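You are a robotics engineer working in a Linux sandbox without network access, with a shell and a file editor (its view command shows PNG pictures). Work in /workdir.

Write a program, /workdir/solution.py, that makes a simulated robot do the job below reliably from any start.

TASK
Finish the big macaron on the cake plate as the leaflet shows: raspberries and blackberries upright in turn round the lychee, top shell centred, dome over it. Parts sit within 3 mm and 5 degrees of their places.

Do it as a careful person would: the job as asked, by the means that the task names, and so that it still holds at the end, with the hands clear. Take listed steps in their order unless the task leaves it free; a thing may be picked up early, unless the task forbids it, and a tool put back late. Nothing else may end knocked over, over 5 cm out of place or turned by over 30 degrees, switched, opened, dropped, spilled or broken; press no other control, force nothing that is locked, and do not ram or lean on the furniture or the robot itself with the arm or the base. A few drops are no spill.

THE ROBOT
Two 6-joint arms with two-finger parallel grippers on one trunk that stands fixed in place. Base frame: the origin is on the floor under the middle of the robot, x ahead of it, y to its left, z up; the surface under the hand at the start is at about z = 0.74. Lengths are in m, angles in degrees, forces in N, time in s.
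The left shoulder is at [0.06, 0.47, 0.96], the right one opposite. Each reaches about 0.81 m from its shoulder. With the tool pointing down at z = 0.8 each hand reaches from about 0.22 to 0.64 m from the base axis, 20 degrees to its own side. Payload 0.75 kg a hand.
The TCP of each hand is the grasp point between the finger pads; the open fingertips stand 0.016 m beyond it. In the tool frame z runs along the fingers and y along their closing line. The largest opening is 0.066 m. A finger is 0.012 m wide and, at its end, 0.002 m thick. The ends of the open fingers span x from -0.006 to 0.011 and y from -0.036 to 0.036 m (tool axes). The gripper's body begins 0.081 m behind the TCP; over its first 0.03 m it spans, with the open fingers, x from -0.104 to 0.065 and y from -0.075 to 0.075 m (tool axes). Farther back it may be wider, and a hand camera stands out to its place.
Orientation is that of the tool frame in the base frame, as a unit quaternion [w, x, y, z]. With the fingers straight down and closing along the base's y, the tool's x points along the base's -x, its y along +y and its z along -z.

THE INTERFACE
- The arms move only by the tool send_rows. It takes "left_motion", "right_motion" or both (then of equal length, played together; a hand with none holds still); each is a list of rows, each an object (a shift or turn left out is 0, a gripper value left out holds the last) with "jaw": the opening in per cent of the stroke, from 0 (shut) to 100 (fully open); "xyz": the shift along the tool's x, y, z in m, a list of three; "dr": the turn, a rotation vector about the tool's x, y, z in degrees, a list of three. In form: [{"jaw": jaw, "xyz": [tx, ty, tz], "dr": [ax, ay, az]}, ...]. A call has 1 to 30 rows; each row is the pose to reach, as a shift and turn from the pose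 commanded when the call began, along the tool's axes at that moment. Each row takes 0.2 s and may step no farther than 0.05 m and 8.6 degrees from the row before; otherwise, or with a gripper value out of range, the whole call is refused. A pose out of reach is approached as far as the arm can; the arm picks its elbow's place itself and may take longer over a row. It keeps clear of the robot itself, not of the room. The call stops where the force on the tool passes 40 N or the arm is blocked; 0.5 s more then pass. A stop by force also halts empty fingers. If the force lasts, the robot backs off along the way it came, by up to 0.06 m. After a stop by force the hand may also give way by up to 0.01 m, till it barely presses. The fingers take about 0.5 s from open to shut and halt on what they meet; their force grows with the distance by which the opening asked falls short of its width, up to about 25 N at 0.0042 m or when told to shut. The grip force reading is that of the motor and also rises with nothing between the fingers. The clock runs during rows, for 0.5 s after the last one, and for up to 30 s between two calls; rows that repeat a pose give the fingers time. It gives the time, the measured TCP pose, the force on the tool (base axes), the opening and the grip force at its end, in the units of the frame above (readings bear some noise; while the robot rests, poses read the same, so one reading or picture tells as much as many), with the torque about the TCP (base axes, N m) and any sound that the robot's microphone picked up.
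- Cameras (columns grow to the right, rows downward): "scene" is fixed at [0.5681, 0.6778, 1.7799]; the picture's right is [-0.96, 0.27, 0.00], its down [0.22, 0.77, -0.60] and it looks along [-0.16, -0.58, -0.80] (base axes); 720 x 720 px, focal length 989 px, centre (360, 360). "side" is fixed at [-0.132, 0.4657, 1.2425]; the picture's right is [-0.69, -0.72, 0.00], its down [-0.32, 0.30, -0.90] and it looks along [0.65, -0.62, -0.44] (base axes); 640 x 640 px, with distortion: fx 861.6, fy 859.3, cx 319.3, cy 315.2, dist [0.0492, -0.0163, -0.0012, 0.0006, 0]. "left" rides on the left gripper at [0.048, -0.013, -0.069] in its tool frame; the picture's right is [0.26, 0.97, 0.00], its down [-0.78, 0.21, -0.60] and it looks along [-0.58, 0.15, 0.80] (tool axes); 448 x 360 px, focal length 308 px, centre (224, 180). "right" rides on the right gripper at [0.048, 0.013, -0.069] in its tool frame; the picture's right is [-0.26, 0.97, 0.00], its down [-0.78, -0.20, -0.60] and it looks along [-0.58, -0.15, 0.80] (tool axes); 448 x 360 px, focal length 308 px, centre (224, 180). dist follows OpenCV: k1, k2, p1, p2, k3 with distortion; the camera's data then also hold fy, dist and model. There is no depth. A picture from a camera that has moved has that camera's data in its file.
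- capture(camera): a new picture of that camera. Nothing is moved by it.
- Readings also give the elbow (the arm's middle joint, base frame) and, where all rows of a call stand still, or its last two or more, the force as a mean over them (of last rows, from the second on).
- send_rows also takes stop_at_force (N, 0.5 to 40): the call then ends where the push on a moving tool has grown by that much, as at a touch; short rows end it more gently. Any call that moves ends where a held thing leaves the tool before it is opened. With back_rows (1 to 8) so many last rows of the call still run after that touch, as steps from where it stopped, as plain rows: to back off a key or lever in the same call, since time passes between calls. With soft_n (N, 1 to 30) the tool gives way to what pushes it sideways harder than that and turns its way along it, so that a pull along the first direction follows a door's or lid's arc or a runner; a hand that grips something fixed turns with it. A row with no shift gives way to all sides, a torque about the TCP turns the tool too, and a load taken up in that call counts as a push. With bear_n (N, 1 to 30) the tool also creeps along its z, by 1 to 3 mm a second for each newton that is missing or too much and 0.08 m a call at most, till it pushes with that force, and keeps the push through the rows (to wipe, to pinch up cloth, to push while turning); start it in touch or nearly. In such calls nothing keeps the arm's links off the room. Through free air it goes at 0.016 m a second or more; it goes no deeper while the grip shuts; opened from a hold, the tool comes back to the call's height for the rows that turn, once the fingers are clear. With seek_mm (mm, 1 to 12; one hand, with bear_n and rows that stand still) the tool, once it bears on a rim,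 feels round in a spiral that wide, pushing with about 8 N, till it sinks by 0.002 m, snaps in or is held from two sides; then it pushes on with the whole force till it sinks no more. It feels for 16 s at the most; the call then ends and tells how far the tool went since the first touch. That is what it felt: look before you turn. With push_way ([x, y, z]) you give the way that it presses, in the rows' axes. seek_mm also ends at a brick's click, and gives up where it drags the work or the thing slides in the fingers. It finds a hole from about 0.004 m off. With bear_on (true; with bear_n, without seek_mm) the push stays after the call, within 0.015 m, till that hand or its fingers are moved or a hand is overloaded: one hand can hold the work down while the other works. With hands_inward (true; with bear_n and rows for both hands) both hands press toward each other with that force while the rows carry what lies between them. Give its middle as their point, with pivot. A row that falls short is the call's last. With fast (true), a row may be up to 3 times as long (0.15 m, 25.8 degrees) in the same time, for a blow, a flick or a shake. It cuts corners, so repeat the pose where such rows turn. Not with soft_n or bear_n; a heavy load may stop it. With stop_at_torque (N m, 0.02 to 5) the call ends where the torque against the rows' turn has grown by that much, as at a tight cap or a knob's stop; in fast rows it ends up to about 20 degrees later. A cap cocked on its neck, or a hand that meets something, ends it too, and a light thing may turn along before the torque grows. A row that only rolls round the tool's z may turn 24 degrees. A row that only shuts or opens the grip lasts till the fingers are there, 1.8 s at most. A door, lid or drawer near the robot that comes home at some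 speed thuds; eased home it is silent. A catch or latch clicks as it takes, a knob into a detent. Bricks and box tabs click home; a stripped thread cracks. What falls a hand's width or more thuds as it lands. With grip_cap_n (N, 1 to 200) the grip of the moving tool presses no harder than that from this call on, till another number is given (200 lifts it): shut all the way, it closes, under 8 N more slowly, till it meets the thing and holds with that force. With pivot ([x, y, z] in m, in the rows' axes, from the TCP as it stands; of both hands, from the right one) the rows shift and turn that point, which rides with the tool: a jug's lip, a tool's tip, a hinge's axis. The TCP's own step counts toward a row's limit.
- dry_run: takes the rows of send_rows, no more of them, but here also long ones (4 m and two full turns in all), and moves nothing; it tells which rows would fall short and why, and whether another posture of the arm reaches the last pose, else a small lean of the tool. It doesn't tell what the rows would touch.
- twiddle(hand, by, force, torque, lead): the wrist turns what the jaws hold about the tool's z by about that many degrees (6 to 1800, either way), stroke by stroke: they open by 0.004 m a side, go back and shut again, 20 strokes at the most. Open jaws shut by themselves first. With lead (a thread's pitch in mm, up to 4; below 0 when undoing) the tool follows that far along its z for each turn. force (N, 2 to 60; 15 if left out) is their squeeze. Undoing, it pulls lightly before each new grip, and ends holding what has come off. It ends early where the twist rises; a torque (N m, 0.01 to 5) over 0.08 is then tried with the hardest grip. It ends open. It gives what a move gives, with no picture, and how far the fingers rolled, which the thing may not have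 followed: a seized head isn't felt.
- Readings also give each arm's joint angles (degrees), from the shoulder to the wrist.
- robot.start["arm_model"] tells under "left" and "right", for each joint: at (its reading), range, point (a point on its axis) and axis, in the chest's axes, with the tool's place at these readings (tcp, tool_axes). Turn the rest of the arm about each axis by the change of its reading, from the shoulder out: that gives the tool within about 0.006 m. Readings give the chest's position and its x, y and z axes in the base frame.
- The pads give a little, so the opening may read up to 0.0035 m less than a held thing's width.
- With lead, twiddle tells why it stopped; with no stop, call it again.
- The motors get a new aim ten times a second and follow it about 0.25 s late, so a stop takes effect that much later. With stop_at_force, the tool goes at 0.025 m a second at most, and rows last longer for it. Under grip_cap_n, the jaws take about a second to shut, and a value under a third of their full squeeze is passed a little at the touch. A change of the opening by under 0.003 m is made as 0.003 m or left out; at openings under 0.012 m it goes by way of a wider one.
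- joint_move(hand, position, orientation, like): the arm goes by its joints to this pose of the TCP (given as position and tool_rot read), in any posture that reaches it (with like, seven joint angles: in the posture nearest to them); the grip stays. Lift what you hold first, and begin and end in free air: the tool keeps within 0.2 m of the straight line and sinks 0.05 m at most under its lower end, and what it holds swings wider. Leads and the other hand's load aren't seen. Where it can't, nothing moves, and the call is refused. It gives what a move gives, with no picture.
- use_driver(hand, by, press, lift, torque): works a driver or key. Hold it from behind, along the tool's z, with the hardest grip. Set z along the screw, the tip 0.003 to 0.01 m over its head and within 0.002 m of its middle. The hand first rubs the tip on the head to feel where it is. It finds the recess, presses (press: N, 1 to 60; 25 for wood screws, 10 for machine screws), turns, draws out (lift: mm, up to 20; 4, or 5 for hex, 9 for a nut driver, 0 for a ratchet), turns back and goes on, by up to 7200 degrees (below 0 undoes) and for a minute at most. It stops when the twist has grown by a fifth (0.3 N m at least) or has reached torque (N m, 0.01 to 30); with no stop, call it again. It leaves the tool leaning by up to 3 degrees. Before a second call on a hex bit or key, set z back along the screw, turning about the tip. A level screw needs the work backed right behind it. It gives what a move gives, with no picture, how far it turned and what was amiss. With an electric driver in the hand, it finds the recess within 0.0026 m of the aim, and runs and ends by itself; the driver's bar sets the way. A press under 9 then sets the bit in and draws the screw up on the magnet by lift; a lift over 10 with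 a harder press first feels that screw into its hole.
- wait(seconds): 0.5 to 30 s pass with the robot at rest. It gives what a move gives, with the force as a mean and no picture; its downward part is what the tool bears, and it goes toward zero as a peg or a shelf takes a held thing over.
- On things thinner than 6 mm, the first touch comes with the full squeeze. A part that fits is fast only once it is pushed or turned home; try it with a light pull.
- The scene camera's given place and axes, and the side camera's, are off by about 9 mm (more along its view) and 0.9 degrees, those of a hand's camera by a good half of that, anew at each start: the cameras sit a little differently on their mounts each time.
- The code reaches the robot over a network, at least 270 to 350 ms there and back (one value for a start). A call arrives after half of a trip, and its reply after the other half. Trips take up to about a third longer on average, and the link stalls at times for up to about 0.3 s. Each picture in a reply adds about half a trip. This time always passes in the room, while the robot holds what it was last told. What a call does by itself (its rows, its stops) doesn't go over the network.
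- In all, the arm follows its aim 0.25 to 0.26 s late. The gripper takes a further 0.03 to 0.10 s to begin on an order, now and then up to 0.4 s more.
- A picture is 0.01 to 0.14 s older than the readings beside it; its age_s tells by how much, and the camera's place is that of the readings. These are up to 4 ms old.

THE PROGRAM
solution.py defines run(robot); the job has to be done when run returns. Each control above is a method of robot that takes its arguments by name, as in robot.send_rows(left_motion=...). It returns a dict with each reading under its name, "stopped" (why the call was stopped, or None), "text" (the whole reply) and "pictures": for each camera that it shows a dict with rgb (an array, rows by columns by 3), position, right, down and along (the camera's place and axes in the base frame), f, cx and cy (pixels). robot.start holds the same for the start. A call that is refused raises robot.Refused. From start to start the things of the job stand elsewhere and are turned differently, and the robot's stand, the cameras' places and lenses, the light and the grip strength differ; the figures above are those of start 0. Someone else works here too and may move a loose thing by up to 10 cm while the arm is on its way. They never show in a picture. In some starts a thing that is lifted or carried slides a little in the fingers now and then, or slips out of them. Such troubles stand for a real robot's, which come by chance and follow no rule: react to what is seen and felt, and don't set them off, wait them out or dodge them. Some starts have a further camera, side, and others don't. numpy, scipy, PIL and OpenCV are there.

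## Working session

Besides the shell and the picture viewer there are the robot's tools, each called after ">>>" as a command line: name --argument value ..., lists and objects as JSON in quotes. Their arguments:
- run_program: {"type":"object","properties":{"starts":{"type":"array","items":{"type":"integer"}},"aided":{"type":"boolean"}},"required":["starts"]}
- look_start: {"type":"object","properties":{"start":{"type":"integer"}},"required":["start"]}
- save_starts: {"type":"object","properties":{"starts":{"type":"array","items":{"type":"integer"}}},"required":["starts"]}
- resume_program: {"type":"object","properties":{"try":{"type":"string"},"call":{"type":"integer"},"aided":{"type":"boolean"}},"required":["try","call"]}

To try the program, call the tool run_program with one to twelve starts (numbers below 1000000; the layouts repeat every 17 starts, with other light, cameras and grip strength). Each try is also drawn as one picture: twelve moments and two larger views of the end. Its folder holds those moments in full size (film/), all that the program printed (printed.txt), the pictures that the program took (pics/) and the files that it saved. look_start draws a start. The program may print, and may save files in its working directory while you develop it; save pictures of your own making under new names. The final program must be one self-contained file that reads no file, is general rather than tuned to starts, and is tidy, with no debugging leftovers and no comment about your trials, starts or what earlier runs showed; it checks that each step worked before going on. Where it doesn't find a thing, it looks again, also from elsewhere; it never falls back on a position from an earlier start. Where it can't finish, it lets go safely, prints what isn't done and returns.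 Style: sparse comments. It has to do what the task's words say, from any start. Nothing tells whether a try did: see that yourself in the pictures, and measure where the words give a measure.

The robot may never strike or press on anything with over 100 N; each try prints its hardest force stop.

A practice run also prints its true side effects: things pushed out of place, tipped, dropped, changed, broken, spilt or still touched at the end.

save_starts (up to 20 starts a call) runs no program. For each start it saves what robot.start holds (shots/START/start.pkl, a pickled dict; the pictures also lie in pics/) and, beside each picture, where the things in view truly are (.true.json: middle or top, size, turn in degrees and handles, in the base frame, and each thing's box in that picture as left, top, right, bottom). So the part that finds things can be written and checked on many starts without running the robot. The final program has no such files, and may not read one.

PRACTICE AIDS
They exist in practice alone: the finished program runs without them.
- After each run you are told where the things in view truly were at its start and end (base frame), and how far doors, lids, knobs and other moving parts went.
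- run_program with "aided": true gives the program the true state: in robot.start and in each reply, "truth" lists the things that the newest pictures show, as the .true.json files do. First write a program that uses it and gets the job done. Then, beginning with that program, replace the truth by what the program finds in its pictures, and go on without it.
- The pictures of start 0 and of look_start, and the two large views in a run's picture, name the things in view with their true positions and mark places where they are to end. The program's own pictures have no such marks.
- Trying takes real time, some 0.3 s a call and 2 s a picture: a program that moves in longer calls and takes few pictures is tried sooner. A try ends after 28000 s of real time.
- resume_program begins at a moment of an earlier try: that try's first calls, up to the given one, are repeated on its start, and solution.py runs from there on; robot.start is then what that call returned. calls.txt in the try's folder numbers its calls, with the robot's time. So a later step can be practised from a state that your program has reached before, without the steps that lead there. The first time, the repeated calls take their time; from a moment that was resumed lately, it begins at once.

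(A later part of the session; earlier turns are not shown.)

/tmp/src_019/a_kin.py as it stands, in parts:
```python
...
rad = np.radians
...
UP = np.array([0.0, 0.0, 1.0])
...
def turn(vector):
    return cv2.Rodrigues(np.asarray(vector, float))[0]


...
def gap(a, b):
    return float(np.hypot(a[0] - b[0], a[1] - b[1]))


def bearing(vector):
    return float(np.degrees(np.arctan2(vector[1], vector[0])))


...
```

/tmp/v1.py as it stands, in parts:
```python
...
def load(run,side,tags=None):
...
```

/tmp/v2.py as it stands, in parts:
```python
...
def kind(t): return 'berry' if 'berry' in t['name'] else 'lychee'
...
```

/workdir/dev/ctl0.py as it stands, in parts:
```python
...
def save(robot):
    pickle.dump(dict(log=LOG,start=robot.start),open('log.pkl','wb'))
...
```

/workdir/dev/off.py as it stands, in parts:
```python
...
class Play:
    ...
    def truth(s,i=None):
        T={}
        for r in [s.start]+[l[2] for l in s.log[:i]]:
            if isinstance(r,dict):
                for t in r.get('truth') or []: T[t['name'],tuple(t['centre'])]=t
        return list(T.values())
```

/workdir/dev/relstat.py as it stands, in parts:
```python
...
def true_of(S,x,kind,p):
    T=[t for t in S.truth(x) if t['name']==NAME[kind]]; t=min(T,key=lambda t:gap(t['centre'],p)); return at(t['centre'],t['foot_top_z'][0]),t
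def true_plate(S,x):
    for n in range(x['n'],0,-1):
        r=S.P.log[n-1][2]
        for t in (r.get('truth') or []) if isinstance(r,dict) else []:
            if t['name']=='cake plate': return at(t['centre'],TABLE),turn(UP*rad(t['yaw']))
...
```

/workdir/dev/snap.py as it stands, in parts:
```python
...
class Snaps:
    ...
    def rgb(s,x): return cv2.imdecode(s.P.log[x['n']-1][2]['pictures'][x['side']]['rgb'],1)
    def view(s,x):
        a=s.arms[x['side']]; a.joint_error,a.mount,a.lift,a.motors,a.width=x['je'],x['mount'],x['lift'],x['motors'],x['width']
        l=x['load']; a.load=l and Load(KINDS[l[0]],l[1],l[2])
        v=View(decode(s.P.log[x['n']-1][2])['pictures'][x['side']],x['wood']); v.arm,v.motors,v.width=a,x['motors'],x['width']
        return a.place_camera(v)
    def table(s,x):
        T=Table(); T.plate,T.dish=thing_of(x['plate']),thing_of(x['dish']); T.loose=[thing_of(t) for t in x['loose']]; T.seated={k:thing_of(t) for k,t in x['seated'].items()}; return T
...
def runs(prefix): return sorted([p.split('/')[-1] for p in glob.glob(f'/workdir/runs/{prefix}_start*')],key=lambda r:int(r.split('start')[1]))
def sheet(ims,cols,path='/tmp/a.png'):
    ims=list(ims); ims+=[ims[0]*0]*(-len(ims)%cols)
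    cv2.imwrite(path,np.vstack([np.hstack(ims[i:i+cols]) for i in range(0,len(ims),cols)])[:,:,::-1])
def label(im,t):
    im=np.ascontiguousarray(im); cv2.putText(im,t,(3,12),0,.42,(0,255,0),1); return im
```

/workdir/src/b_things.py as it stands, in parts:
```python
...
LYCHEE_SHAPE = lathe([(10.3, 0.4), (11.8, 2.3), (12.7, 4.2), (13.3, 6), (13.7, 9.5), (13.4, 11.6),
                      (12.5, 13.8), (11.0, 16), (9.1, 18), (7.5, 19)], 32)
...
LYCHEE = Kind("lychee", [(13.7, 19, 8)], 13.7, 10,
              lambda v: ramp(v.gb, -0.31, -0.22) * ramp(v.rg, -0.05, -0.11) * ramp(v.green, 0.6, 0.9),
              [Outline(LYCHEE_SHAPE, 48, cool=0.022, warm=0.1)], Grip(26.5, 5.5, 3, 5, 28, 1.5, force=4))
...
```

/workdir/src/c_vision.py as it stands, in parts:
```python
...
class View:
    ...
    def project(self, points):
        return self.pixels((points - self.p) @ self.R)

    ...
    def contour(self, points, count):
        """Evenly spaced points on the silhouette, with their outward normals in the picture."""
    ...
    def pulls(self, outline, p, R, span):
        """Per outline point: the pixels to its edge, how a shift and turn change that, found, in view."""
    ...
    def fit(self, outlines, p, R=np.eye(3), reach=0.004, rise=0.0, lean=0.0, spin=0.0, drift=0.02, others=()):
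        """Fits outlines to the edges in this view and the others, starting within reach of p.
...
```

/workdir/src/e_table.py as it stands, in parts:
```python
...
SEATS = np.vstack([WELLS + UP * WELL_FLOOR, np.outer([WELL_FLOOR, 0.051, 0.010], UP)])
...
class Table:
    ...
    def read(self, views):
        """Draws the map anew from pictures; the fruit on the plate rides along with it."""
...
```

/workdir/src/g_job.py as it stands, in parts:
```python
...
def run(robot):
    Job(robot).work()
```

```bash
cd /workdir; sed -n 291,332p runs/023_start210/dbg.txt | cut -c1-200; python3 dev/multi.py 023_210:378,380,387,389,392,397,399,403,406 2>&1 | tail -2; cat dev/multi.py
```

```text
[374 926s] plan 9.057 right lychee [0.4551 0.1172 0.7437] 0 pick [ 1.569 38.053 38.     0.018] put [ 2.491 -4.46  38.     0.005] seat 8 [ 0.5495 -0.0937  0.7642]
[378 944s]  outline lychee [ 1.5399  0.2052 -0.7839] -1.212 1 0.9583 0.9714
[380 947s]  outline lychee [-1.8662 -1.3921  0.1227] 0.1422 1 0.8125 0.7132
[387 959s]  outline lychee [ 4.4947  1.7739 -0.9412] -1.081 0.7917 0.8421 0.3943
[387 959s]  closed 0.0248 [-4.945  -2.1503 -0.5548] 0
[389 961s]  outline lychee [-3.2887 -1.5978  0.6347] 0.7253 1 0.7708 0.68
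[392 966s]  outline lychee [ 3.7328  1.7196 -0.2981] -0.3461 0.7917 0.8158 0.6538
[392 966s]  closed 0.0248 [-3.4614 -1.4718  1.8245] 0
[395 974s]  in hand [-0.2728 -0.0759 -0.3021] 0.7917 0.8158 0.0248
[395 974s]  plate [-0.1265 -0.5582  4.4343] 0.04035 0.3138 0.8136
[397 977s]  in hand [-0.0855  0.1005 -0.0377] 0.7917 0.7105 0.0248
[397 977s]  plate [0.306  0.0228 0.4326] 0.01891 0.234 0.75
[401 984s]  down [0.848  0.0359 1.2154] 1.5 
[406 998s]  plate [ 0.6156  1.3534 -0.3428] -0.3015 0.8 0.9766
[406 998s]  outline raspberry None 0 0 0 None
[406 998s]  pattern raspberry [-0.2864 -0.0164 -0.0907] 0.016 1 0.54189014 0.9798
[406 998s]   sits 1 raspberry 1.155 0.016
[406 998s]  outline raspberry None 0 0 0 None
[406 998s]  pattern raspberry [-0.928   0.5636  1.1643] 0.005448 0.9916 0.36553252 0.9853
[406 998s]   sits 3 raspberry 2.495 0.005448
[406 998s]  outline raspberry None 0 0 0 None
[406 998s]  pattern raspberry [ 0.086  -0.5256  1.5482] 0.0007977 1 0.67160636 0.9997
[406 998s]   sits 7 raspberry 1.111 0.0007977
[406 998s]  outline raspberry None 0 0 0 None
[406 998s]  pattern raspberry [-1.5046 -1.4169  0.7176] 0.0001168 1 0.53521943 0.9961
[406 998s]   sits 5 raspberry 1.762 0.0001168
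[406 998s]  outline blackberry None 0 0 0 None
[406 998s]  pattern blackberry [-0.23   -0.1956  0.7263] 0.02439 0.9972 0.4615383 0.9955
[406 998s]   sits 2 blackberry 1.155 0.02439
[406 998s]  outline blackberry None 0 0 0 None
[406 998s]  pattern blackberry [-0.1792 -0.1457  1.383 ] 0.001223 1 0.5888541 0.9766
[406 998s]   sits 0 blackberry 1.809 0.001223
[406 998s]  outline blackberry None 0 0 0 None
[406 998s]  pattern blackberry [-0.2599 -0.5533  0.6488] 0.0001088 1 0.42743778 0.9949
[406 998s]   sits 4 blackberry 1.31 0.0001088
[406 998s]  outline blackberry None 0 0 0 None
[406 998s]  pattern blackberry [ 0.2394 -0.5708  2.4766] 0.005317 1 0.6792559 0.9476
[406 998s]   sits 6 blackberry 0.8383 0.005317
[406 998s]  scan [-3.25  0.25  0.  ] 1 0.5359345
[406 998s]   sits 8 lychee 2.418 0
[406 998s] TRUTH 
[406 998s] plan 2.338 right top shell [ 0.3294 -0.2679  0.7443] 0 pick [ 0.876 60.854 12.     0.018] put [ 0.964 37.555 12.     0.012] seat 9 [ 0.5503 -0.0928  0.7897]
exec(open('/workdir/dev/snap.py').read())
ims=[]
for a in sys.argv[1:]:
    run,ns=a.split(':'); r,s=run.split('_'); S=Snaps(f'{r}_start{s}')
    for n in map(int,ns.split(',')):
        x=S.by[min(S.by,key=lambda m:abs(m-n))]; ims.append(label(S.rgb(x).copy(),f"{s} {x['n']} {x['tag']} {x['side']}"))
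sheet(ims,4)
```

View /tmp/a.png

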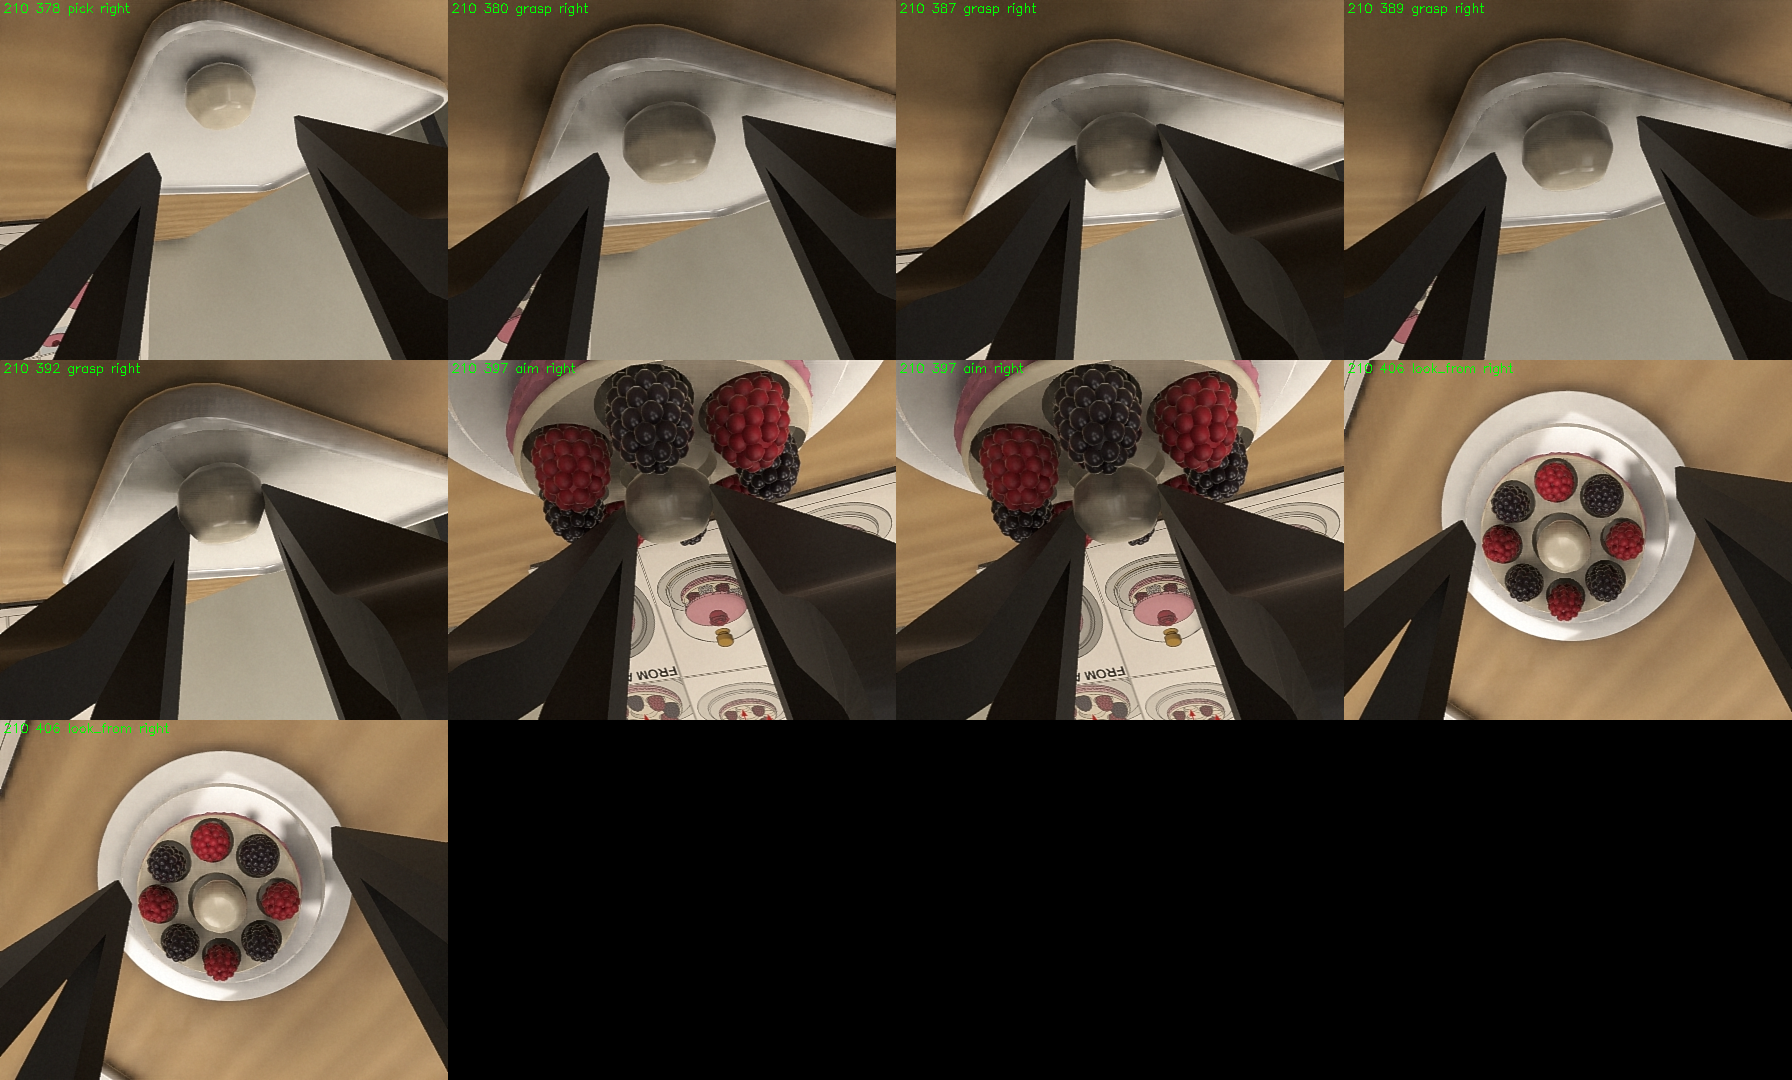

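```bash
cd /workdir; cat src/c_vision.py | sed -n 1,203p
```

```text
def wood_colour(rgb):
    """Share and colour of the table top in a picture; it serves as the white balance."""
    pixels = cv2.blur(rgb.astype(np.float32), (5, 5))[::3, ::3].reshape(-1, 3) + 5
    rg, gb = np.log(pixels[:, 0] / pixels[:, 1]), np.log(pixels[:, 1] / pixels[:, 2])
    wood = (rg > 0.05) & (rg < 0.36) & (gb > 0.18) & (gb < 0.6) & (rg + gb > 0.36) & (pixels[:, 0] > 70)
    return wood.mean(), np.median(pixels[wood] if wood.any() else pixels, axis=0)


class Match:
    """A fitted pose; seen is the share of the outline in view, support the share of that on edges."""

    def __init__(self, p, R, seen=0.0, support=0.0):
        self.p, self.R, self.seen, self.support = p, R, seen, support

    def merit(self):
        return self.seen * self.support ** 2

    def good(self, seen=0.25):
        return self.seen > seen and self.support > 0.55

    def thing(self, kind):
        return Thing(kind, self.p + (self.R[:, 2] - UP) * kind.middle, self.R)


class View:
    """One picture, with colours relative to the table top, and the pose of its camera."""

    def __init__(self, picture, wood):
        rgb = cv2.GaussianBlur((picture["rgb"].astype(np.float32) + 5) / np.float32(wood), (0, 0), 0.6)
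        self.red, self.green, blue = cv2.split(rgb)
        self.rg, self.gb = np.log(self.red / self.green), np.log(self.green / blue)
        self.channels = {"green": self.green, "light": np.log(self.green), "dark": -np.log(self.green),
                         "cool": -self.gb, "warm": self.rg + self.gb, "unpink": self.gb - self.rg, "unred": -self.rg,
                         "finger": np.minimum(self.red, 0.75)}
        self.f = picture["f"]
        self.centre = np.array([picture["cx"], picture["cy"]]) - 0.5
        self.p = np.array(picture["position"], float)
        self.R = tidy(np.array([picture["right"], picture["down"], picture["along"]]).T)
        self.hidden = np.zeros(self.red.shape, np.uint8)
        self.arm = None

    def pixels(self, local):
        return local[..., :2] / np.maximum(local[..., 2:], 1e-3) * self.f + self.centre

    def project(self, points):
        return self.pixels((points - self.p) @ self.R)

    def scale(self, point):
        return self.f / max((point - self.p) @ self.R[:, 2], 1e-3)

    def slide(self, point, z):
        """Where the line of sight through a point meets the height z."""
        return self.p + (point - self.p) * (z - self.p[2]) / (point[2] - self.p[2])

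    def settle(self, kind, p, z):
        """Where a thing stands, its distance weighed between its size in the picture and the floor z."""
        ray = p + UP * kind.middle - self.p
        size, floor = (0.008 + 0.05 * MM / kind.blob) ** -2, (ray[2] / MM) ** 2
        return p + ray * floor / (size + floor) * (z - p[2]) / ray[2]

    def middle(self):
        return self.slide(self.p + self.R[:, 2], TABLE)

    def sample(self, image, uv, outside=0.0):
        return map_coordinates(image, [uv[..., 1], uv[..., 0]], order=1, cval=outside, output=np.float32)

    def shows(self, points):
        return self.sample(self.hidden, self.project(points), 1) < 0.01

    def hide(self, points, margin=2):
        hull = cv2.convexHull(np.int32(np.clip(self.project(points), -3000, 3000).round()))
        cv2.fillConvexPoly(self.hidden, hull, 1)
        cv2.polylines(self.hidden, [hull], True, 1, 2 * margin)

    def hide_trunk(self):
        rows, columns = np.ogrid[:self.hidden.shape[0], :self.hidden.shape[1]]
        ahead, up = (((columns - self.centre[0]) * self.R[k, 0] + (rows - self.centre[1]) * self.R[k, 1]) / self.f
                     + self.R[k, 2] for k in (0, 2))
        self.hidden[(self.p[2] - TRUNK_TOP) * ahead < (self.p[0] - TRUNK_FRONT) * up] |= self.p[2] > TRUNK_TOP

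    def without(self, things):
        """A copy in which these things are hidden too."""
        view = copy.copy(self)
        view.hidden = self.hidden.copy()
        for thing in things:
            if self.scale(thing.p) < self.f / 0.03:
                view.hide(thing.points())
        return view

    def from_above(self, image, centre, half, z, step):
        """The picture laid on a level plane: rows run along y, columns along x."""
        line = np.arange(-half, half + step / 2, step)
        grid = np.stack(np.broadcast_arrays(centre[0] + line, centre[1] + line[:, None], z), -1)
        uv = self.project(grid).astype(np.float32)
        valid = cv2.remap(np.float32(self.hidden == 0), uv, None, cv2.INTER_LINEAR)
        return cv2.remap(np.float32(image), uv, None, cv2.INTER_LINEAR) * valid, valid, grid

    def contour(self, points, count):
        """Evenly spaced points on the silhouette, with their outward normals in the picture."""
        uv = self.project(points)
        hull = cv2.convexHull(np.float32(uv), returnPoints=False).ravel()
        hull = np.r_[hull, hull[0]]
        sides = np.diff(uv[hull], axis=0)
        lengths = np.maximum(norm(sides, axis=1), 1e-9)
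        ends = np.cumsum(lengths)
        along = (np.arange(count) + 0.5) * ends[-1] / count
        k = np.searchsorted(ends, along)
        left = ((ends[k] - along) / lengths[k])[:, None]
        return points[hull[k]] * left + points[hull[k + 1]] * (1 - left), sides[k, ::-1] * [1, -1] / lengths[k, None]

    def edges(self, channel, uv, normals, span, rise):
        """The steepest rise within span pixels along each normal, and whether there is one."""
        steps = np.arange(-span - 1, span + 1.01, 0.25)
        lines = uv[:, None] + steps[:, None] * normals[:, None]
        values = self.sample(self.channels[channel], lines, np.nan)
        values[self.sample(self.hidden, lines, 1) > 0.5] = np.nan
        slope = values[:, 8:] - values[:, :-8]
        best = np.nan_to_num(slope, nan=-9).argmax(1)
        k, rows = np.clip(best, 1, slope.shape[1] - 2), np.arange(len(uv))
        before, peak, after = slope[rows, k - 1], slope[rows, k], slope[rows, k + 1]
        found = (k == best) & (peak > rise) & np.isfinite(before + after)
        shift = np.where(found, 0.125 * (before - after) / np.minimum(before - 2 * peak + after, -1e-9), 0)
        return uv + (steps[4:-4][k] + shift)[:, None] * normals, found, np.isfinite(slope[:, slope.shape[1] // 2])

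    def pulls(self, outline, p, R, span):
        """Per outline point: the pixels to its edge, how a shift and turn change that, found, in view."""
        points, normals = self.contour(outline.points @ R.T + p, outline.count)
        uv, local = self.project(points), (points - self.p) @ self.R
        edges, found = uv, False
        for channel, rise in outline.rises.items():
            others, more, visible = self.edges(channel, uv, normals, np.ceil(span), rise)
            edges, found = np.where(more[:, None], others, edges), found | more
        pull = np.c_[normals, -(normals * local[:, :2]).sum(1) / local[:, 2]] * self.f / local[:, 2:] @ self.R.T
        return ((edges - uv) * normals).sum(1), np.c_[pull, np.cross(points - p, pull)], found, visible

    def scan(self, outline, p, reach):
        """The level shift within reach under which an upright outline lies best on its edges."""
        line = np.linspace(-reach, reach, 29)
        shifts = np.array([(x, y, 0) for x in line for y in line if np.hypot(x, y) <= reach])
        points, normals = self.contour(outline.points + p, outline.count)
        uv, ((channel, rise),) = self.project(points + shifts[:, None]), outline.rises.items()
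        inner, outer = (self.sample(self.channels[channel], uv + way * normals) for way in (-1, 1))
        shown = self.sample(self.hidden, uv, 1) < 0.5
        score = (np.tanh((outer - inner) / rise) * shown).mean(1)
        return Match(p + shifts[score.argmax()], np.eye(3), shown[score.argmax()].mean(), score.max())

    def coloured(self, kind, p):
        """How much of a thing standing at p has its colour."""
        shares = (0.7, 0.9) if kind is PLATE else (0.25, 0.55)
        spots = np.vstack([ring(12) * kind.blob * share for share in shares]) + p + UP * kind.middle
        spots = spots[self.shows(spots)]
        return float(self.sample(kind.colour(self), self.project(spots)).mean()) if len(spots) > 3 else 0.0

    def blobs(self, kind, centre, half, z, most=8):
        """Places where a patch of the thing's colour and size stands out, the clearest first."""
        step = kind.blob / 8
        colour, valid, grid = self.from_above(kind.colour(self), centre, half + 2 * kind.blob, z + kind.middle, step)
        inner, outer = (cv2.GaussianBlur(colour, (0, 0), s) / (cv2.GaussianBlur(valid, (0, 0), s) + 0.1)
                        for s in (4.5, 10))
        score = inner - outer
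        peaks = (score == cv2.dilate(score, np.ones((11, 11)))) & (score > 0.07)
        peaks &= norm(grid[..., :2] - centre[:2], axis=-1) < half
        return [at(point, z) for point in grid[peaks][np.argsort(-score[peaks])][:most]]

    def find(self, kind, centre, half, z, rise=0.003, most=8):
        """The things of one kind that stand within half of centre, at about the height z."""
        found = []
        for p in self.blobs(kind, centre, half, z, most):
            match = max((self.fit(kind.outlines[:1], p, turn(UP * rad(yaw)), 0.3 * kind.blob + MM, rise,
                                  lean=1.5 * (kind.blob > 0.04), spin=20 * (len(kind.yaws) > 1))
                         for yaw in kind.yaws), key=Match.merit)
            if (match.good(0.4) and self.coloured(kind, match.p) > 0.4
                    and abs(match.p[2] - z) < 4 * rise + MM and all(gap(match.p, m.p) > kind.blob for m in found)):
                found.append(match)
        return found

    def fit(self, outlines, p, R=np.eye(3), reach=0.004, rise=0.0, lean=0.0, spin=0.0, drift=0.02, others=()):
        """Fits outlines to the edges in this view and the others, starting within reach of p.

        drift and rise (m), lean and spin (degrees) tell how far the place, height, tilt and yaw may be off.
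        """
        loose = np.maximum([drift, drift, rise, rad(lean), rad(lean), rad(spin)], 1e-6)
        moved = np.zeros(6)
        span = max(reach * self.scale(p), 2.5)
        for left in range(9, -1, -1):
            if self.scale(p) > self.f / 0.03:
                return Match(p, R)
            parts = [view.pulls(outline, p, R, span) for view in (self, *others) for outline in outlines]
            miss, J, found, visible = (np.concatenate(column) for column in zip(*parts))
            if left == 0 or found.sum() < 6:
                break
            step, width = np.zeros(6), max(0.7, span / 4)
            for soft in (3, 1.5, 1, 1):
                weighted = J.T * (found / (1 + ((miss - J @ step) / (soft * width)) ** 2) / width ** 2)
                step = np.linalg.solve(weighted @ J + np.diag(loose ** -2), weighted @ miss - moved / loose ** 2)
            p, R, moved = p + step[:3], turn(step[3:]) @ R, moved + step
            if span <= 2.5 and norm(step[:3]) < 0.1 * MM and norm(step[3:]) < rad(0.2):
                break
            span = max(2.5, span * 0.55)
        close = (found & (np.abs(miss) < max(1.0, 0.7 * MM * self.scale(p))))[visible]
        return Match(p, R, visible.mean(), close.mean() if len(close) else 0.0)
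```

```bash
cd /workdir; cat dev/snap.py; grep -h "TRUTH .*peel" runs/0{12,13,14,15,16,17,20,21}_start*/dbg.txt | sed 's/.*peel \([0-9.]*\) t\([0-9.]*\) z\([0-9]*\).*/\1 \2 \3/' | sort -n | uniq | tail -15; python3 -c "
import json,glob
f=sorted(glob.glob('shots/1000/pics/*left.true.json')+glob.glob('shots/1000/*left.true.json'))[0]
for t in json.load(open(f)) if isinstance(json.load(open(f)),list) else json.load(open(f))['things']:
    if 'lych' in t['name'] or 'rasp' in t['name']: print(t)
" | head -3
```

```text
exec(open('/workdir/dev/off.py').read())
KINDS={k.name:k for k in (RASPBERRY,BLACKBERRY,LYCHEE,SHELL,DOME,PLATE,DISH)}
def thing_of(s): return s and Thing(KINDS[s[0]],s[1].copy(),s[2].copy())
class Snaps:
    def __init__(s,run):
        s.run=run; s.P=Play(run); s.snaps=s.P.d['snaps']; s.arms={k:Arm(s.P,k) for k in('left','right')}; s.by={x['n']:x for x in s.snaps}
    def rgb(s,x): return cv2.imdecode(s.P.log[x['n']-1][2]['pictures'][x['side']]['rgb'],1)
    def view(s,x):
        a=s.arms[x['side']]; a.joint_error,a.mount,a.lift,a.motors,a.width=x['je'],x['mount'],x['lift'],x['motors'],x['width']
        l=x['load']; a.load=l and Load(KINDS[l[0]],l[1],l[2])
        v=View(decode(s.P.log[x['n']-1][2])['pictures'][x['side']],x['wood']); v.arm,v.motors,v.width=a,x['motors'],x['width']
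        return a.place_camera(v)
    def table(s,x):
        T=Table(); T.plate,T.dish=thing_of(x['plate']),thing_of(x['dish']); T.loose=[thing_of(t) for t in x['loose']]; T.seated={k:thing_of(t) for k,t in x['seated'].items()}; return T
    def truth(s,x):
        for n in range(x['n'],0,-1):
            r=s.P.log[n-1][2]
            if isinstance(r,dict) and r.get('truth'): return r['truth']
def runs(prefix): return sorted([p.split('/')[-1] for p in glob.glob(f'/workdir/runs/{prefix}_start*')],key=lambda r:int(r.split('start')[1]))
def sheet(ims,cols,path='/tmp/a.png'):
    ims=list(ims); ims+=[ims[0]*0]*(-len(ims)%cols)
    cv2.imwrite(path,np.vstack([np.hstack(ims[i:i+cols]) for i in range(0,len(ims),cols)])[:,:,::-1])
def label(im,t):
    im=np.ascontiguousarray(im); cv2.putText(im,t,(3,12),0,.42,(0,255,0),1); return im
0.0 0 770
1.0 0 770
1.4 0 770
2.0 0 770
2.2 0 770
2.8 0 770
3.0 0 770
{'name': 'raspberry', 'centre': [0.41, 0.322, 0.754], 'size': [0.019, 0.019, 0.021], 'yaw': -97.0, 'tilt': 0, 'foot_top_z': [0.744, 0.765], 'box': [127, 36, 148, 57]}
{'name': 'raspberry', 'centre': [0.404, 0.271, 0.754], 'size': [0.019, 0.019, 0.021], 'yaw': 3.0, 'tilt': 0, 'foot_top_z': [0.744, 0.765], 'box': [77, 11, 99, 33]}
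{'name': 'raspberry', 'centre': [0.397, 0.221, 0.754], 'size': [0.019, 0.019, 0.021], 'yaw': 103.0, 'tilt': 0, 'foot_top_z': [0.744, 0.765], 'box': [24, 0, 47, 8]}
```

```bash
cd /workdir; cat dev/closed.py dev/off.py; for r in 012 015 016 017 018 019 020 021 023; do echo -n "$r: "; grep -l "TRUTH ." runs/${r}_start*/dbg.txt | wc -l; done; grep -h "plan .* lychee" runs/0{18,19,23}_start*/dbg.txt | grep "seat 8" | awk '{for(i=1;i<=NF;i++) if($i=="put") {s=""; for(j=i;j<i+6;j++) s=s" "$j; print $5, s}}' | sed 's/\[//' | awk '{print $1,$5}' | sort | uniq -c
```

```text
exec(open('/workdir/dev/snap.py').read())
from multiprocessing import Pool
def one(run):
    S=Snaps(run); out=[]
    for x in S.snaps:
        if x['tag']!='grasp': continue
        T=S.table(x); t=min(T.loose,key=lambda t:gap(t.p,x['tool'][0])); k=t.kind
        if abs(x['width']-k.grip.width)>0.004 or t.lean()>8: continue
        v=S.view(x); p,R=x['tool']; a=R[:,1]; pred=Thing(k,t.p+a*(a@(p-t.p)),t.R)
        res=[]
        for start,reach,rise in ((t,.004,.004),(pred,.004,.004),(pred,.001,.004),(pred,.0015,.001)):
            m=v.fit(k.outlines,start.base(),np.eye(3) if k is SHELL else t.R,reach,rise,2.5 if k is SHELL else 0); s=m.thing(k)
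            if k is not SHELL: s.p=v.settle(k,s.p,t.p[2])
            d=(s.p-pred.p)*1e3; fw=np.cross(a,UP); res.append([d@fw,d@a,d[2],m.merit()])
        out.append((k.name,run,x['n'],np.array(res)))
    return out
rows=sum(Pool(8).map(one,sum((runs(p) for p in sys.argv[1:]),[])),[])
for k in KINDS:
    X=np.array([r[3] for r in rows if r[0]==k])
    if not len(X): continue
    best=X[np.arange(len(X)),1+X[:,1:3,3].argmax(1)]
    print(k,len(X))
    for name,Y in zip(('now','pred wide','narrow','narrow+floor','best'),list(X.transpose(1,0,2))+[best]):
        print('  %-13s'%name,'mean',Y.mean(0).round(2),'sd',Y.std(0).round(2),'p50/95/max',np.percentile(norm(Y[:,:3],axis=1),[50,95,100]).round(1))
import pickle,time,json,glob,sys
for f in sorted(glob.glob('/workdir/src/[a-z]_*.py')): exec(compile(open(f).read(),f,'exec'))
np.set_printoptions(precision=4,suppress=True,linewidth=200)
def dbg(*a): print(*[f'{x:.4g}' if isinstance(x,float) else x for x in a])
def decode(r):
    r=dict(r)
    if r.get('pictures'): r['pictures']={k:dict(p,rgb=cv2.imdecode(p['rgb'],1)) for k,p in r['pictures'].items()}
    return r
class Play:
    class Refused(Exception): pass
    def __init__(s,run):
        s.d=pickle.load(open(f'/workdir/runs/{run}/log.pkl','rb')); s.start=s.d['start']; s.log=s.d['log']; s.i=0
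    def capture(s,camera): return decode(s.log[s.i][2])
    def views(s,arms):
        out=[]
        for s.i,(name,kw,r) in enumerate(s.log):
            for k,a in arms.items():
                if isinstance(r,dict) and k+'_tool_rot' in r: a.read(r)
            if name=='capture' and kw['camera'] in arms:
                a=arms[kw['camera']]; out.append(a.look()); out[-1].i=s.i
        return out
    def truth(s,i=None):
        T={}
        for r in [s.start]+[l[2] for l in s.log[:i]]:
            if isinstance(r,dict):
                for t in r.get('truth') or []: T[t['name'],tuple(t['centre'])]=t
        return list(T.values())
012: 11
015: 12
016: 8
017: 8
018: 0
019: 0
020: 10
021: 9
023: 0
      4 left 12.
      5 left 17.
      3 left 22.
      2 left 26.
      5 left 6.
      2 right 12.
      2 right 17.
      7 right 22.
      3 right 26.
      1 right 34.
      3 right 38.
```

```bash
cd /workdir; cat > dev/lych.py <<'E'
exec(open('/workdir/dev/relstat.py').read().split("if __name__")[0])
from multiprocessing import Pool
KIND=sys.argv[1]
def one(run):
    S=Snaps(run); out=[]
    for x in S.P.d['rels']:
        if x['seat'] is None or x['kind']!=KIND: continue
        p,R=x['tool']; est=x['est']; Y=turn(UP*rad(bearing(-R[:,0]))); tilt=np.degrees(np.arccos(-R[2,2]))
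        err=np.full(3,np.nan)
        if S.truth(x):
            tr,t=true_of(S,x,x['kind'],est); tp,tR=true_plate(S,x)
            e_tr=min((tr-tp-tR@SEATS[k] for k in range(9)),key=norm); err=Y.T@(e_tr-(est-x['target']))*1e3
        g=[s for s in S.snaps if s['n']<x['n'] and s['tag']=='grasp'][-2:]
        a=[s for s in S.snaps if s['n']>g[-1]['n']][0]
        T=S.table(g[1]); t=min(T.loose,key=lambda t:gap(t.p,g[1]['tool'][0])); p1,R1=g[1]['tool']; Y1=turn(UP*rad(bearing(-R1[:,0])))
        closed=p1+R1@a['load'][1]-UP*t.kind.middle
        T0=S.table(g[0]); t0=min(T0.loose,key=lambda u:gap(u.p,t.p))
        last=[s for s in S.snaps if s['n']<=x['n']][-1]; fin=p1+R1@(R.T@(est+UP*t.kind.middle-p))-UP*t.kind.middle
        out.append([tilt,int(run[:3]),int(run.split('start')[1]),err[0],err[2],*(Y1.T@(closed-t.p))[[0,2]]*1e3,(Y1.T@(t0.p-t.p))[0]*1e3,(Y1.T@(fin-closed))[0]*1e3,g[1]['width']*1e3])
    return out
A=np.array(sum(Pool(8).map(one,sum((runs(p) for p in sys.argv[2:]),[])),[])); A=A[A[:,0].argsort()]
np.save('/tmp/A.npy',A)
if len(A)<100:
    for r in A: print('tilt %2.0f %03d_%-4d true-est %5.1f %5.1f | closed-open %5.1f %5.1f | hover-open %5.1f | final-closed %5.1f w %.1f'%tuple(r))
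for lo,hi in ((0,9),(9,19),(19,28),(28,60)):
    B=A[(A[:,0]>=lo)&(A[:,0]<hi)&np.isfinite(A[:,3])]
    if len(B): print(lo,hi,len(B),*['%s %.2f+-%.2f'%(n,v.mean(),v.std()) for n,v in (('| final',B[:,3]),('| closed',B[:,3]+B[:,8]),('| open',B[:,3]+B[:,8]+B[:,5]),('| hover',B[:,3]+B[:,8]+B[:,5]-B[:,7]))])
E
python3 dev/lych.py lychee 015 016 017 018 019 020 021 023
```

```text
tilt  6 016_31   true-est   1.5  -1.7 | closed-open   0.5  -0.2 | hover-open   0.5 | final-closed  -0.0 w 24.8
tilt  6 015_26   true-est   0.1  -0.7 | closed-open   0.1   0.2 | hover-open  -0.3 | final-closed  -0.0 w 25.2
tilt  6 018_111  true-est   nan   nan | closed-open   0.0   0.3 | hover-open   0.4 | final-closed  -0.0 w 25.3
tilt  6 015_21   true-est  -0.4  -0.5 | closed-open   0.3  -0.4 | hover-open  -0.1 | final-closed  -0.0 w 24.4
tilt  6 020_65   true-est  -0.5  -0.7 | closed-open   0.5   0.0 | hover-open  -0.0 | final-closed  -0.0 w 25.5
tilt  6 018_106  true-est   nan   nan | closed-open   2.1  -0.0 | hover-open   1.1 | final-closed  -0.2 w 25.1
tilt  6 021_65   true-est   0.4  -1.1 | closed-open   0.4  -0.2 | hover-open   0.2 | final-closed   0.0 w 24.6
tilt  6 017_60   true-est  -1.2  -0.0 | closed-open   1.1   0.1 | hover-open   0.8 | final-closed   0.0 w 25.1
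tilt  6 023_208  true-est   nan   nan | closed-open   0.3  -0.1 | hover-open   0.1 | final-closed   0.0 w 24.8
tilt  6 021_72   true-est   0.2   0.1 | closed-open  -0.2  -0.1 | hover-open   0.2 | final-closed   0.0 w 24.6
tilt  6 023_201  true-est   nan   nan | closed-open   1.7  -0.2 | hover-open   0.4 | final-closed   0.1 w 24.8
tilt  7 019_116  true-est   nan   nan | closed-open  -0.3   0.5 | hover-open  -0.4 | final-closed   0.1 w 24.8
tilt 12 018_107  true-est   nan   nan | closed-open  -0.5   0.1 | hover-open   2.0 | final-closed  -0.1 w 24.8
tilt 12 015_28   true-est  -1.0   0.8 | closed-open   0.4  -0.2 | hover-open  -0.1 | final-closed  -0.0 w 25.2
tilt 12 021_71   true-est   0.5  -0.3 | closed-open   2.3   0.0 | hover-open   0.5 | final-closed  -0.0 w 24.7
tilt 12 019_122  true-est   nan   nan | closed-open   0.7  -0.9 | hover-open   0.3 | final-closed  -0.0 w 24.5
tilt 12 019_114  true-est   nan   nan | closed-open  -0.5  -0.0 | hover-open   0.1 | final-closed  -0.0 w 25.1
tilt 12 018_113  true-est   nan   nan | closed-open   0.1  -0.2 | hover-open  -0.2 | final-closed   0.0 w 25.2
tilt 12 015_22   true-est   0.1  -0.6 | closed-open   0.3   0.2 | hover-open   0.3 | final-closed   0.0 w 25.1
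tilt 12 019_139  true-est   nan   nan | closed-open   0.6   0.1 | hover-open   0.2 | final-closed  -0.4 w 24.7
tilt 12 016_37   true-est   0.6  -1.1 | closed-open   0.4   0.1 | hover-open  -0.1 | final-closed   0.0 w 24.8
tilt 12 018_105  true-est   nan   nan | closed-open  -0.2  -0.0 | hover-open  -0.1 | final-closed   0.1 w 24.5
tilt 17 023_207  true-est   nan   nan | closed-open   1.7   0.1 | hover-open   0.6 | final-closed  -0.0 w 25.2
tilt 17 020_69   true-est   0.8  -0.3 | closed-open   0.8  -0.4 | hover-open   0.3 | final-closed  -0.0 w 25.0
tilt 17 023_205  true-est   nan   nan | closed-open   0.6  -0.4 | hover-open  -0.2 | final-closed  -0.0 w 24.8
tilt 17 019_118  true-est   nan   nan | closed-open   0.3  -0.4 | hover-open   0.5 | final-closed  -0.0 w 24.8
tilt 17 021_67   true-est  -0.1   0.2 | closed-open   0.1  -0.0 | hover-open   0.3 | final-closed  -0.0 w 25.1
tilt 17 021_68   true-est  -1.8   0.7 | closed-open   0.9  -1.2 | hover-open   0.7 | final-closed  -0.0 w 25.2
tilt 17 016_33   true-est  -1.7   0.7 | closed-open   1.0   0.1 | hover-open   0.3 | final-closed  -0.0 w 25.2
tilt 17 019_137  true-est   nan   nan | closed-open   1.0   0.0 | hover-open   0.1 | final-closed  -0.0 w 24.8
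tilt 17 019_120  true-est   nan   nan | closed-open   0.5  -0.5 | hover-open   0.1 | final-closed   0.0 w 25.0
tilt 17 017_51   true-est  -0.0  -1.1 | closed-open   0.4  -0.4 | hover-open  -0.4 | final-closed   0.0 w 24.4
tilt 17 017_52   true-est  -1.3  -2.3 | closed-open   0.6  -0.3 | hover-open  -0.1 | final-closed   0.0 w 25.0
tilt 17 015_18   true-est   0.3   0.6 | closed-open   0.6  -0.4 | hover-open  -0.1 | final-closed   0.0 w 25.3
tilt 17 020_67   true-est   0.6  -0.1 | closed-open   0.7   0.2 | hover-open   0.7 | final-closed   0.0 w 25.0
tilt 17 020_68   true-est  -1.5   1.2 | closed-open   3.1   1.6 | hover-open  -0.4 | final-closed   0.1 w 25.6
tilt 21 018_110  true-est   nan   nan | closed-open   1.1  -0.2 | hover-open   0.9 | final-closed  -0.1 w 25.2
tilt 21 020_62   true-est  -0.3   0.4 | closed-open   1.5  -0.3 | hover-open   1.0 | final-closed  -0.1 w 25.2
tilt 22 016_25   true-est  -1.4  -0.4 | closed-open   0.5   0.1 | hover-open  -0.1 | final-closed  -0.1 w 25.7
tilt 22 020_64   true-est  -0.6   0.4 | closed-open   3.6  -0.4 | hover-open   0.4 | final-closed  -0.0 w 24.6
tilt 22 015_27   true-est   0.1   0.3 | closed-open   0.5  -0.4 | hover-open   0.1 | final-closed  -0.0 w 25.4
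tilt 22 018_109  true-est   nan   nan | closed-open  -1.3   1.1 | hover-open   0.9 | final-closed  -0.0 w 25.6
tilt 22 018_102  true-est   nan   nan | closed-open   0.7  -0.1 | hover-open  -0.3 | final-closed  -0.0 w 25.2
tilt 22 023_200  true-est   nan   nan | closed-open   0.4  -0.1 | hover-open   0.1 | final-closed  -0.0 w 24.6
tilt 22 015_24   true-est  -0.7   0.1 | closed-open   0.5  -0.6 | hover-open  -0.4 | final-closed  -0.0 w 24.9
tilt 22 018_112  true-est   nan   nan | closed-open   1.5  -0.3 | hover-open   1.5 | final-closed  -0.0 w 25.1
tilt 22 015_30   true-est  -1.4   0.2 | closed-open   0.5  -0.2 | hover-open  -0.1 | final-closed  -0.0 w 25.4
tilt 22 023_203  true-est   nan   nan | closed-open   1.8  -0.2 | hover-open   1.0 | final-closed  -0.0 w 25.5
tilt 22 017_58   true-est  -1.1   0.6 | closed-open   1.7  -0.5 | hover-open  -0.3 | final-closed  -0.0 w 25.5
tilt 22 019_144  true-est   nan   nan | closed-open   0.4   0.2 | hover-open  -0.7 | final-closed   0.0 w 25.4
tilt 22 020_61   true-est  -0.2  -0.3 | closed-open  -0.2  -0.1 | hover-open  -0.0 | final-closed   0.0 w 25.4
tilt 22 021_64   true-est  -1.2   0.3 | closed-open   0.4  -0.5 | hover-open  -0.7 | final-closed   0.0 w 24.8
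tilt 22 015_29   true-est  -1.1   0.0 | closed-open   1.0  -0.1 | hover-open  -0.5 | final-closed   0.0 w 25.2
tilt 22 016_42   true-est  -1.3   0.3 | closed-open   0.2  -0.0 | hover-open  -2.2 | final-closed   0.0 w 25.4
tilt 22 019_131  true-est   nan   nan | closed-open   1.3  -0.3 | hover-open  -0.1 | final-closed   0.0 w 24.4
tilt 22 019_115  true-est   nan   nan | closed-open  -1.0   0.8 | hover-open  -0.3 | final-closed   0.0 w 24.7
tilt 22 023_204  true-est   nan   nan | closed-open   1.3  -0.4 | hover-open  -1.6 | final-closed   0.0 w 24.8
tilt 22 020_63   true-est  -0.9  -0.1 | closed-open   0.9  -0.5 | hover-open  -0.4 | final-closed   0.1 w 24.9
tilt 26 019_117  true-est   nan   nan | closed-open   2.8   0.0 | hover-open   0.5 | final-closed  -0.0 w 24.8
tilt 26 021_70   true-est   0.1   1.2 | closed-open   1.3   0.0 | hover-open   0.4 | final-closed  -0.0 w 25.8
tilt 26 016_32   true-est  -0.4   0.3 | closed-open   0.8  -0.5 | hover-open  -0.8 | final-closed  -0.0 w 24.7
tilt 26 023_209  true-est   nan   nan | closed-open   2.0  -0.2 | hover-open   0.6 | final-closed  -0.0 w 25.3
tilt 26 021_73   true-est  -1.7   0.5 | closed-open  -0.0  -0.3 | hover-open  -1.4 | final-closed  -0.0 w 25.2
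tilt 26 023_202  true-est   nan   nan | closed-open   0.0  -0.6 | hover-open  -0.4 | final-closed  -0.0 w 24.8
tilt 26 017_56   true-est  -1.5   0.3 | closed-open   1.6  -0.2 | hover-open   0.7 | final-closed  -0.0 w 25.8
tilt 26 015_19   true-est  -0.8  -2.2 | closed-open   1.4  -0.6 | hover-open   0.2 | final-closed   0.0 w 25.4
tilt 26 017_53   true-est  -2.1   0.7 | closed-open   1.4  -0.6 | hover-open  -0.3 | final-closed   0.0 w 25.4
tilt 26 020_66   true-est  -1.1  -0.3 | closed-open  -0.0  -0.6 | hover-open  -0.4 | final-closed   0.0 w 24.5
tilt 26 020_70   true-est  -0.8  -0.9 | closed-open   1.3  -0.6 | hover-open   0.3 | final-closed   0.0 w 25.3
tilt 26 021_66   true-est  -1.0   0.3 | closed-open   1.6  -0.6 | hover-open   0.9 | final-closed   0.0 w 24.5
tilt 26 018_104  true-est   nan   nan | closed-open   0.4   0.1 | hover-open  -0.0 | final-closed   0.1 w 26.0
tilt 27 023_206  true-est   nan   nan | closed-open   1.2  -0.6 | hover-open  -0.5 | final-closed   0.1 w 24.8
tilt 34 018_108  true-est   nan   nan | closed-open   1.7  -0.1 | hover-open   0.2 | final-closed  -0.0 w 25.3
tilt 38 023_210  true-est   nan   nan | closed-open   4.0  -0.3 | hover-open   3.6 | final-closed  -0.1 w 24.8
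tilt 38 017_40   true-est  -4.2   0.5 | closed-open   1.0  -0.3 | hover-open  -0.5 | final-closed  -0.1 w 24.9
tilt 38 023_74   true-est   nan   nan | closed-open   1.3  -0.6 | hover-open   0.3 | final-closed  -0.0 w 25.3
tilt 38 019_142  true-est   nan   nan | closed-open   2.3  -0.1 | hover-open  -0.0 | final-closed  -0.0 w 25.5
tilt 38 016_23   true-est  -3.1   0.3 | closed-open   0.9  -0.3 | hover-open  -0.9 | final-closed  -0.0 w 25.8
0 9 7 | final 0.02+-0.79 | closed 0.01+-0.78 | open 0.40+-0.71 | hover 0.23+-0.70
9 19 13 | final -0.35+-0.91 | closed -0.34+-0.91 | open 0.55+-1.08 | hover 0.41+-1.13
19 28 21 | final -0.92+-0.56 | closed -0.94+-0.55 | open 0.03+-1.02 | hover 0.20+-0.79
28 60 2 | final -3.66+-0.53 | closed -3.71+-0.55 | open -2.76+-0.49 | hover -2.05+-0.73
```

```bash
cd /workdir; python3 dev/lych.py raspberry 015 016 017 020 021; python3 dev/lych.py blackberry 015 016 017 020 021; cat > dev/lych2.py <<'E'
exec(open('/workdir/dev/snap.py').read())
ims=[]
for a in sys.argv[1:]:
    r,s=a.split('_'); S=Snaps(f'{r}_start{s}')
    x=[x for x in S.P.d['rels'] if x['kind']=='lychee'][-1]
    g=[s for s in S.snaps if s['n']<x['n'] and s['tag'] in('grasp','pick')][-3:]
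    for y in g:
        v=S.view(y); T=S.table(y); t=min((t for t in T.loose if t.kind is LYCHEE),key=lambda t:gap(t.p,y['tool'][0]))
        m=v.fit(LYCHEE.outlines,t.p,np.eye(3),.004,.004)
        pts,nr=v.contour(LYCHEE_SHAPE+m.p,48); uv=v.project(pts); c=uv.mean(0).astype(int)
        miss,J,found,vis=v.pulls(LYCHEE.outlines[0],m.p,np.eye(3),3)
        im=np.clip(S.rgb(y)*1.5,0,255).astype(np.uint8); im=cv2.copyMakeBorder(im,60,60,60,60,0)[c[1]:c[1]+120,c[0]:c[0]+120]; im=cv2.resize(im,None,fx=4,fy=4,interpolation=cv2.INTER_CUBIC)
        for u,f,n,d in zip(uv,found,nr,miss):
            q=((u-c+60+.5)*4-.5); cv2.circle(im,tuple(np.int32(q.round()).tolist()),1,(0,255,0) if f else (255,0,0),-1)
            if f: cv2.circle(im,tuple(np.int32((q+n*d*4).round()).tolist()),1,(255,255,0),-1)
        ims.append(label(im,f"{a} {y['tag']} {y['width']*1e3:.0f} {(m.p-t.p).round(4)*1e3}"))
sheet(ims,3)
E
python3 dev/lych2.py 023_210 017_40 016_23
```

```text
0 9 53 | final -0.23+-0.84 | closed -0.09+-0.67 | open 0.51+-0.78 | hover 0.36+-0.61
9 19 68 | final -1.09+-9.81 | closed -0.95+-9.79 | open -0.04+-9.83 | hover -0.53+-9.84
19 28 36 | final -0.13+-0.66 | closed -0.04+-0.64 | open 1.09+-0.84 | hover 0.56+-0.90
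28 60 34 | final -0.08+-0.58 | closed -0.12+-0.55 | open 1.06+-0.85 | hover 0.71+-1.09
0 9 41 | final -0.45+-0.47 | closed -0.55+-0.49 | open 0.08+-0.56 | hover 0.11+-0.59
9 19 63 | final -0.55+-0.91 | closed -0.82+-1.05 | open 0.42+-0.93 | hover -0.13+-1.00
19 28 43 | final -0.30+-0.87 | closed -0.30+-0.97 | open 0.74+-0.72 | hover 0.39+-0.73
28 60 37 | final -0.34+-0.75 | closed -0.52+-0.87 | open 0.58+-0.75 | hover 0.14+-1.53
```

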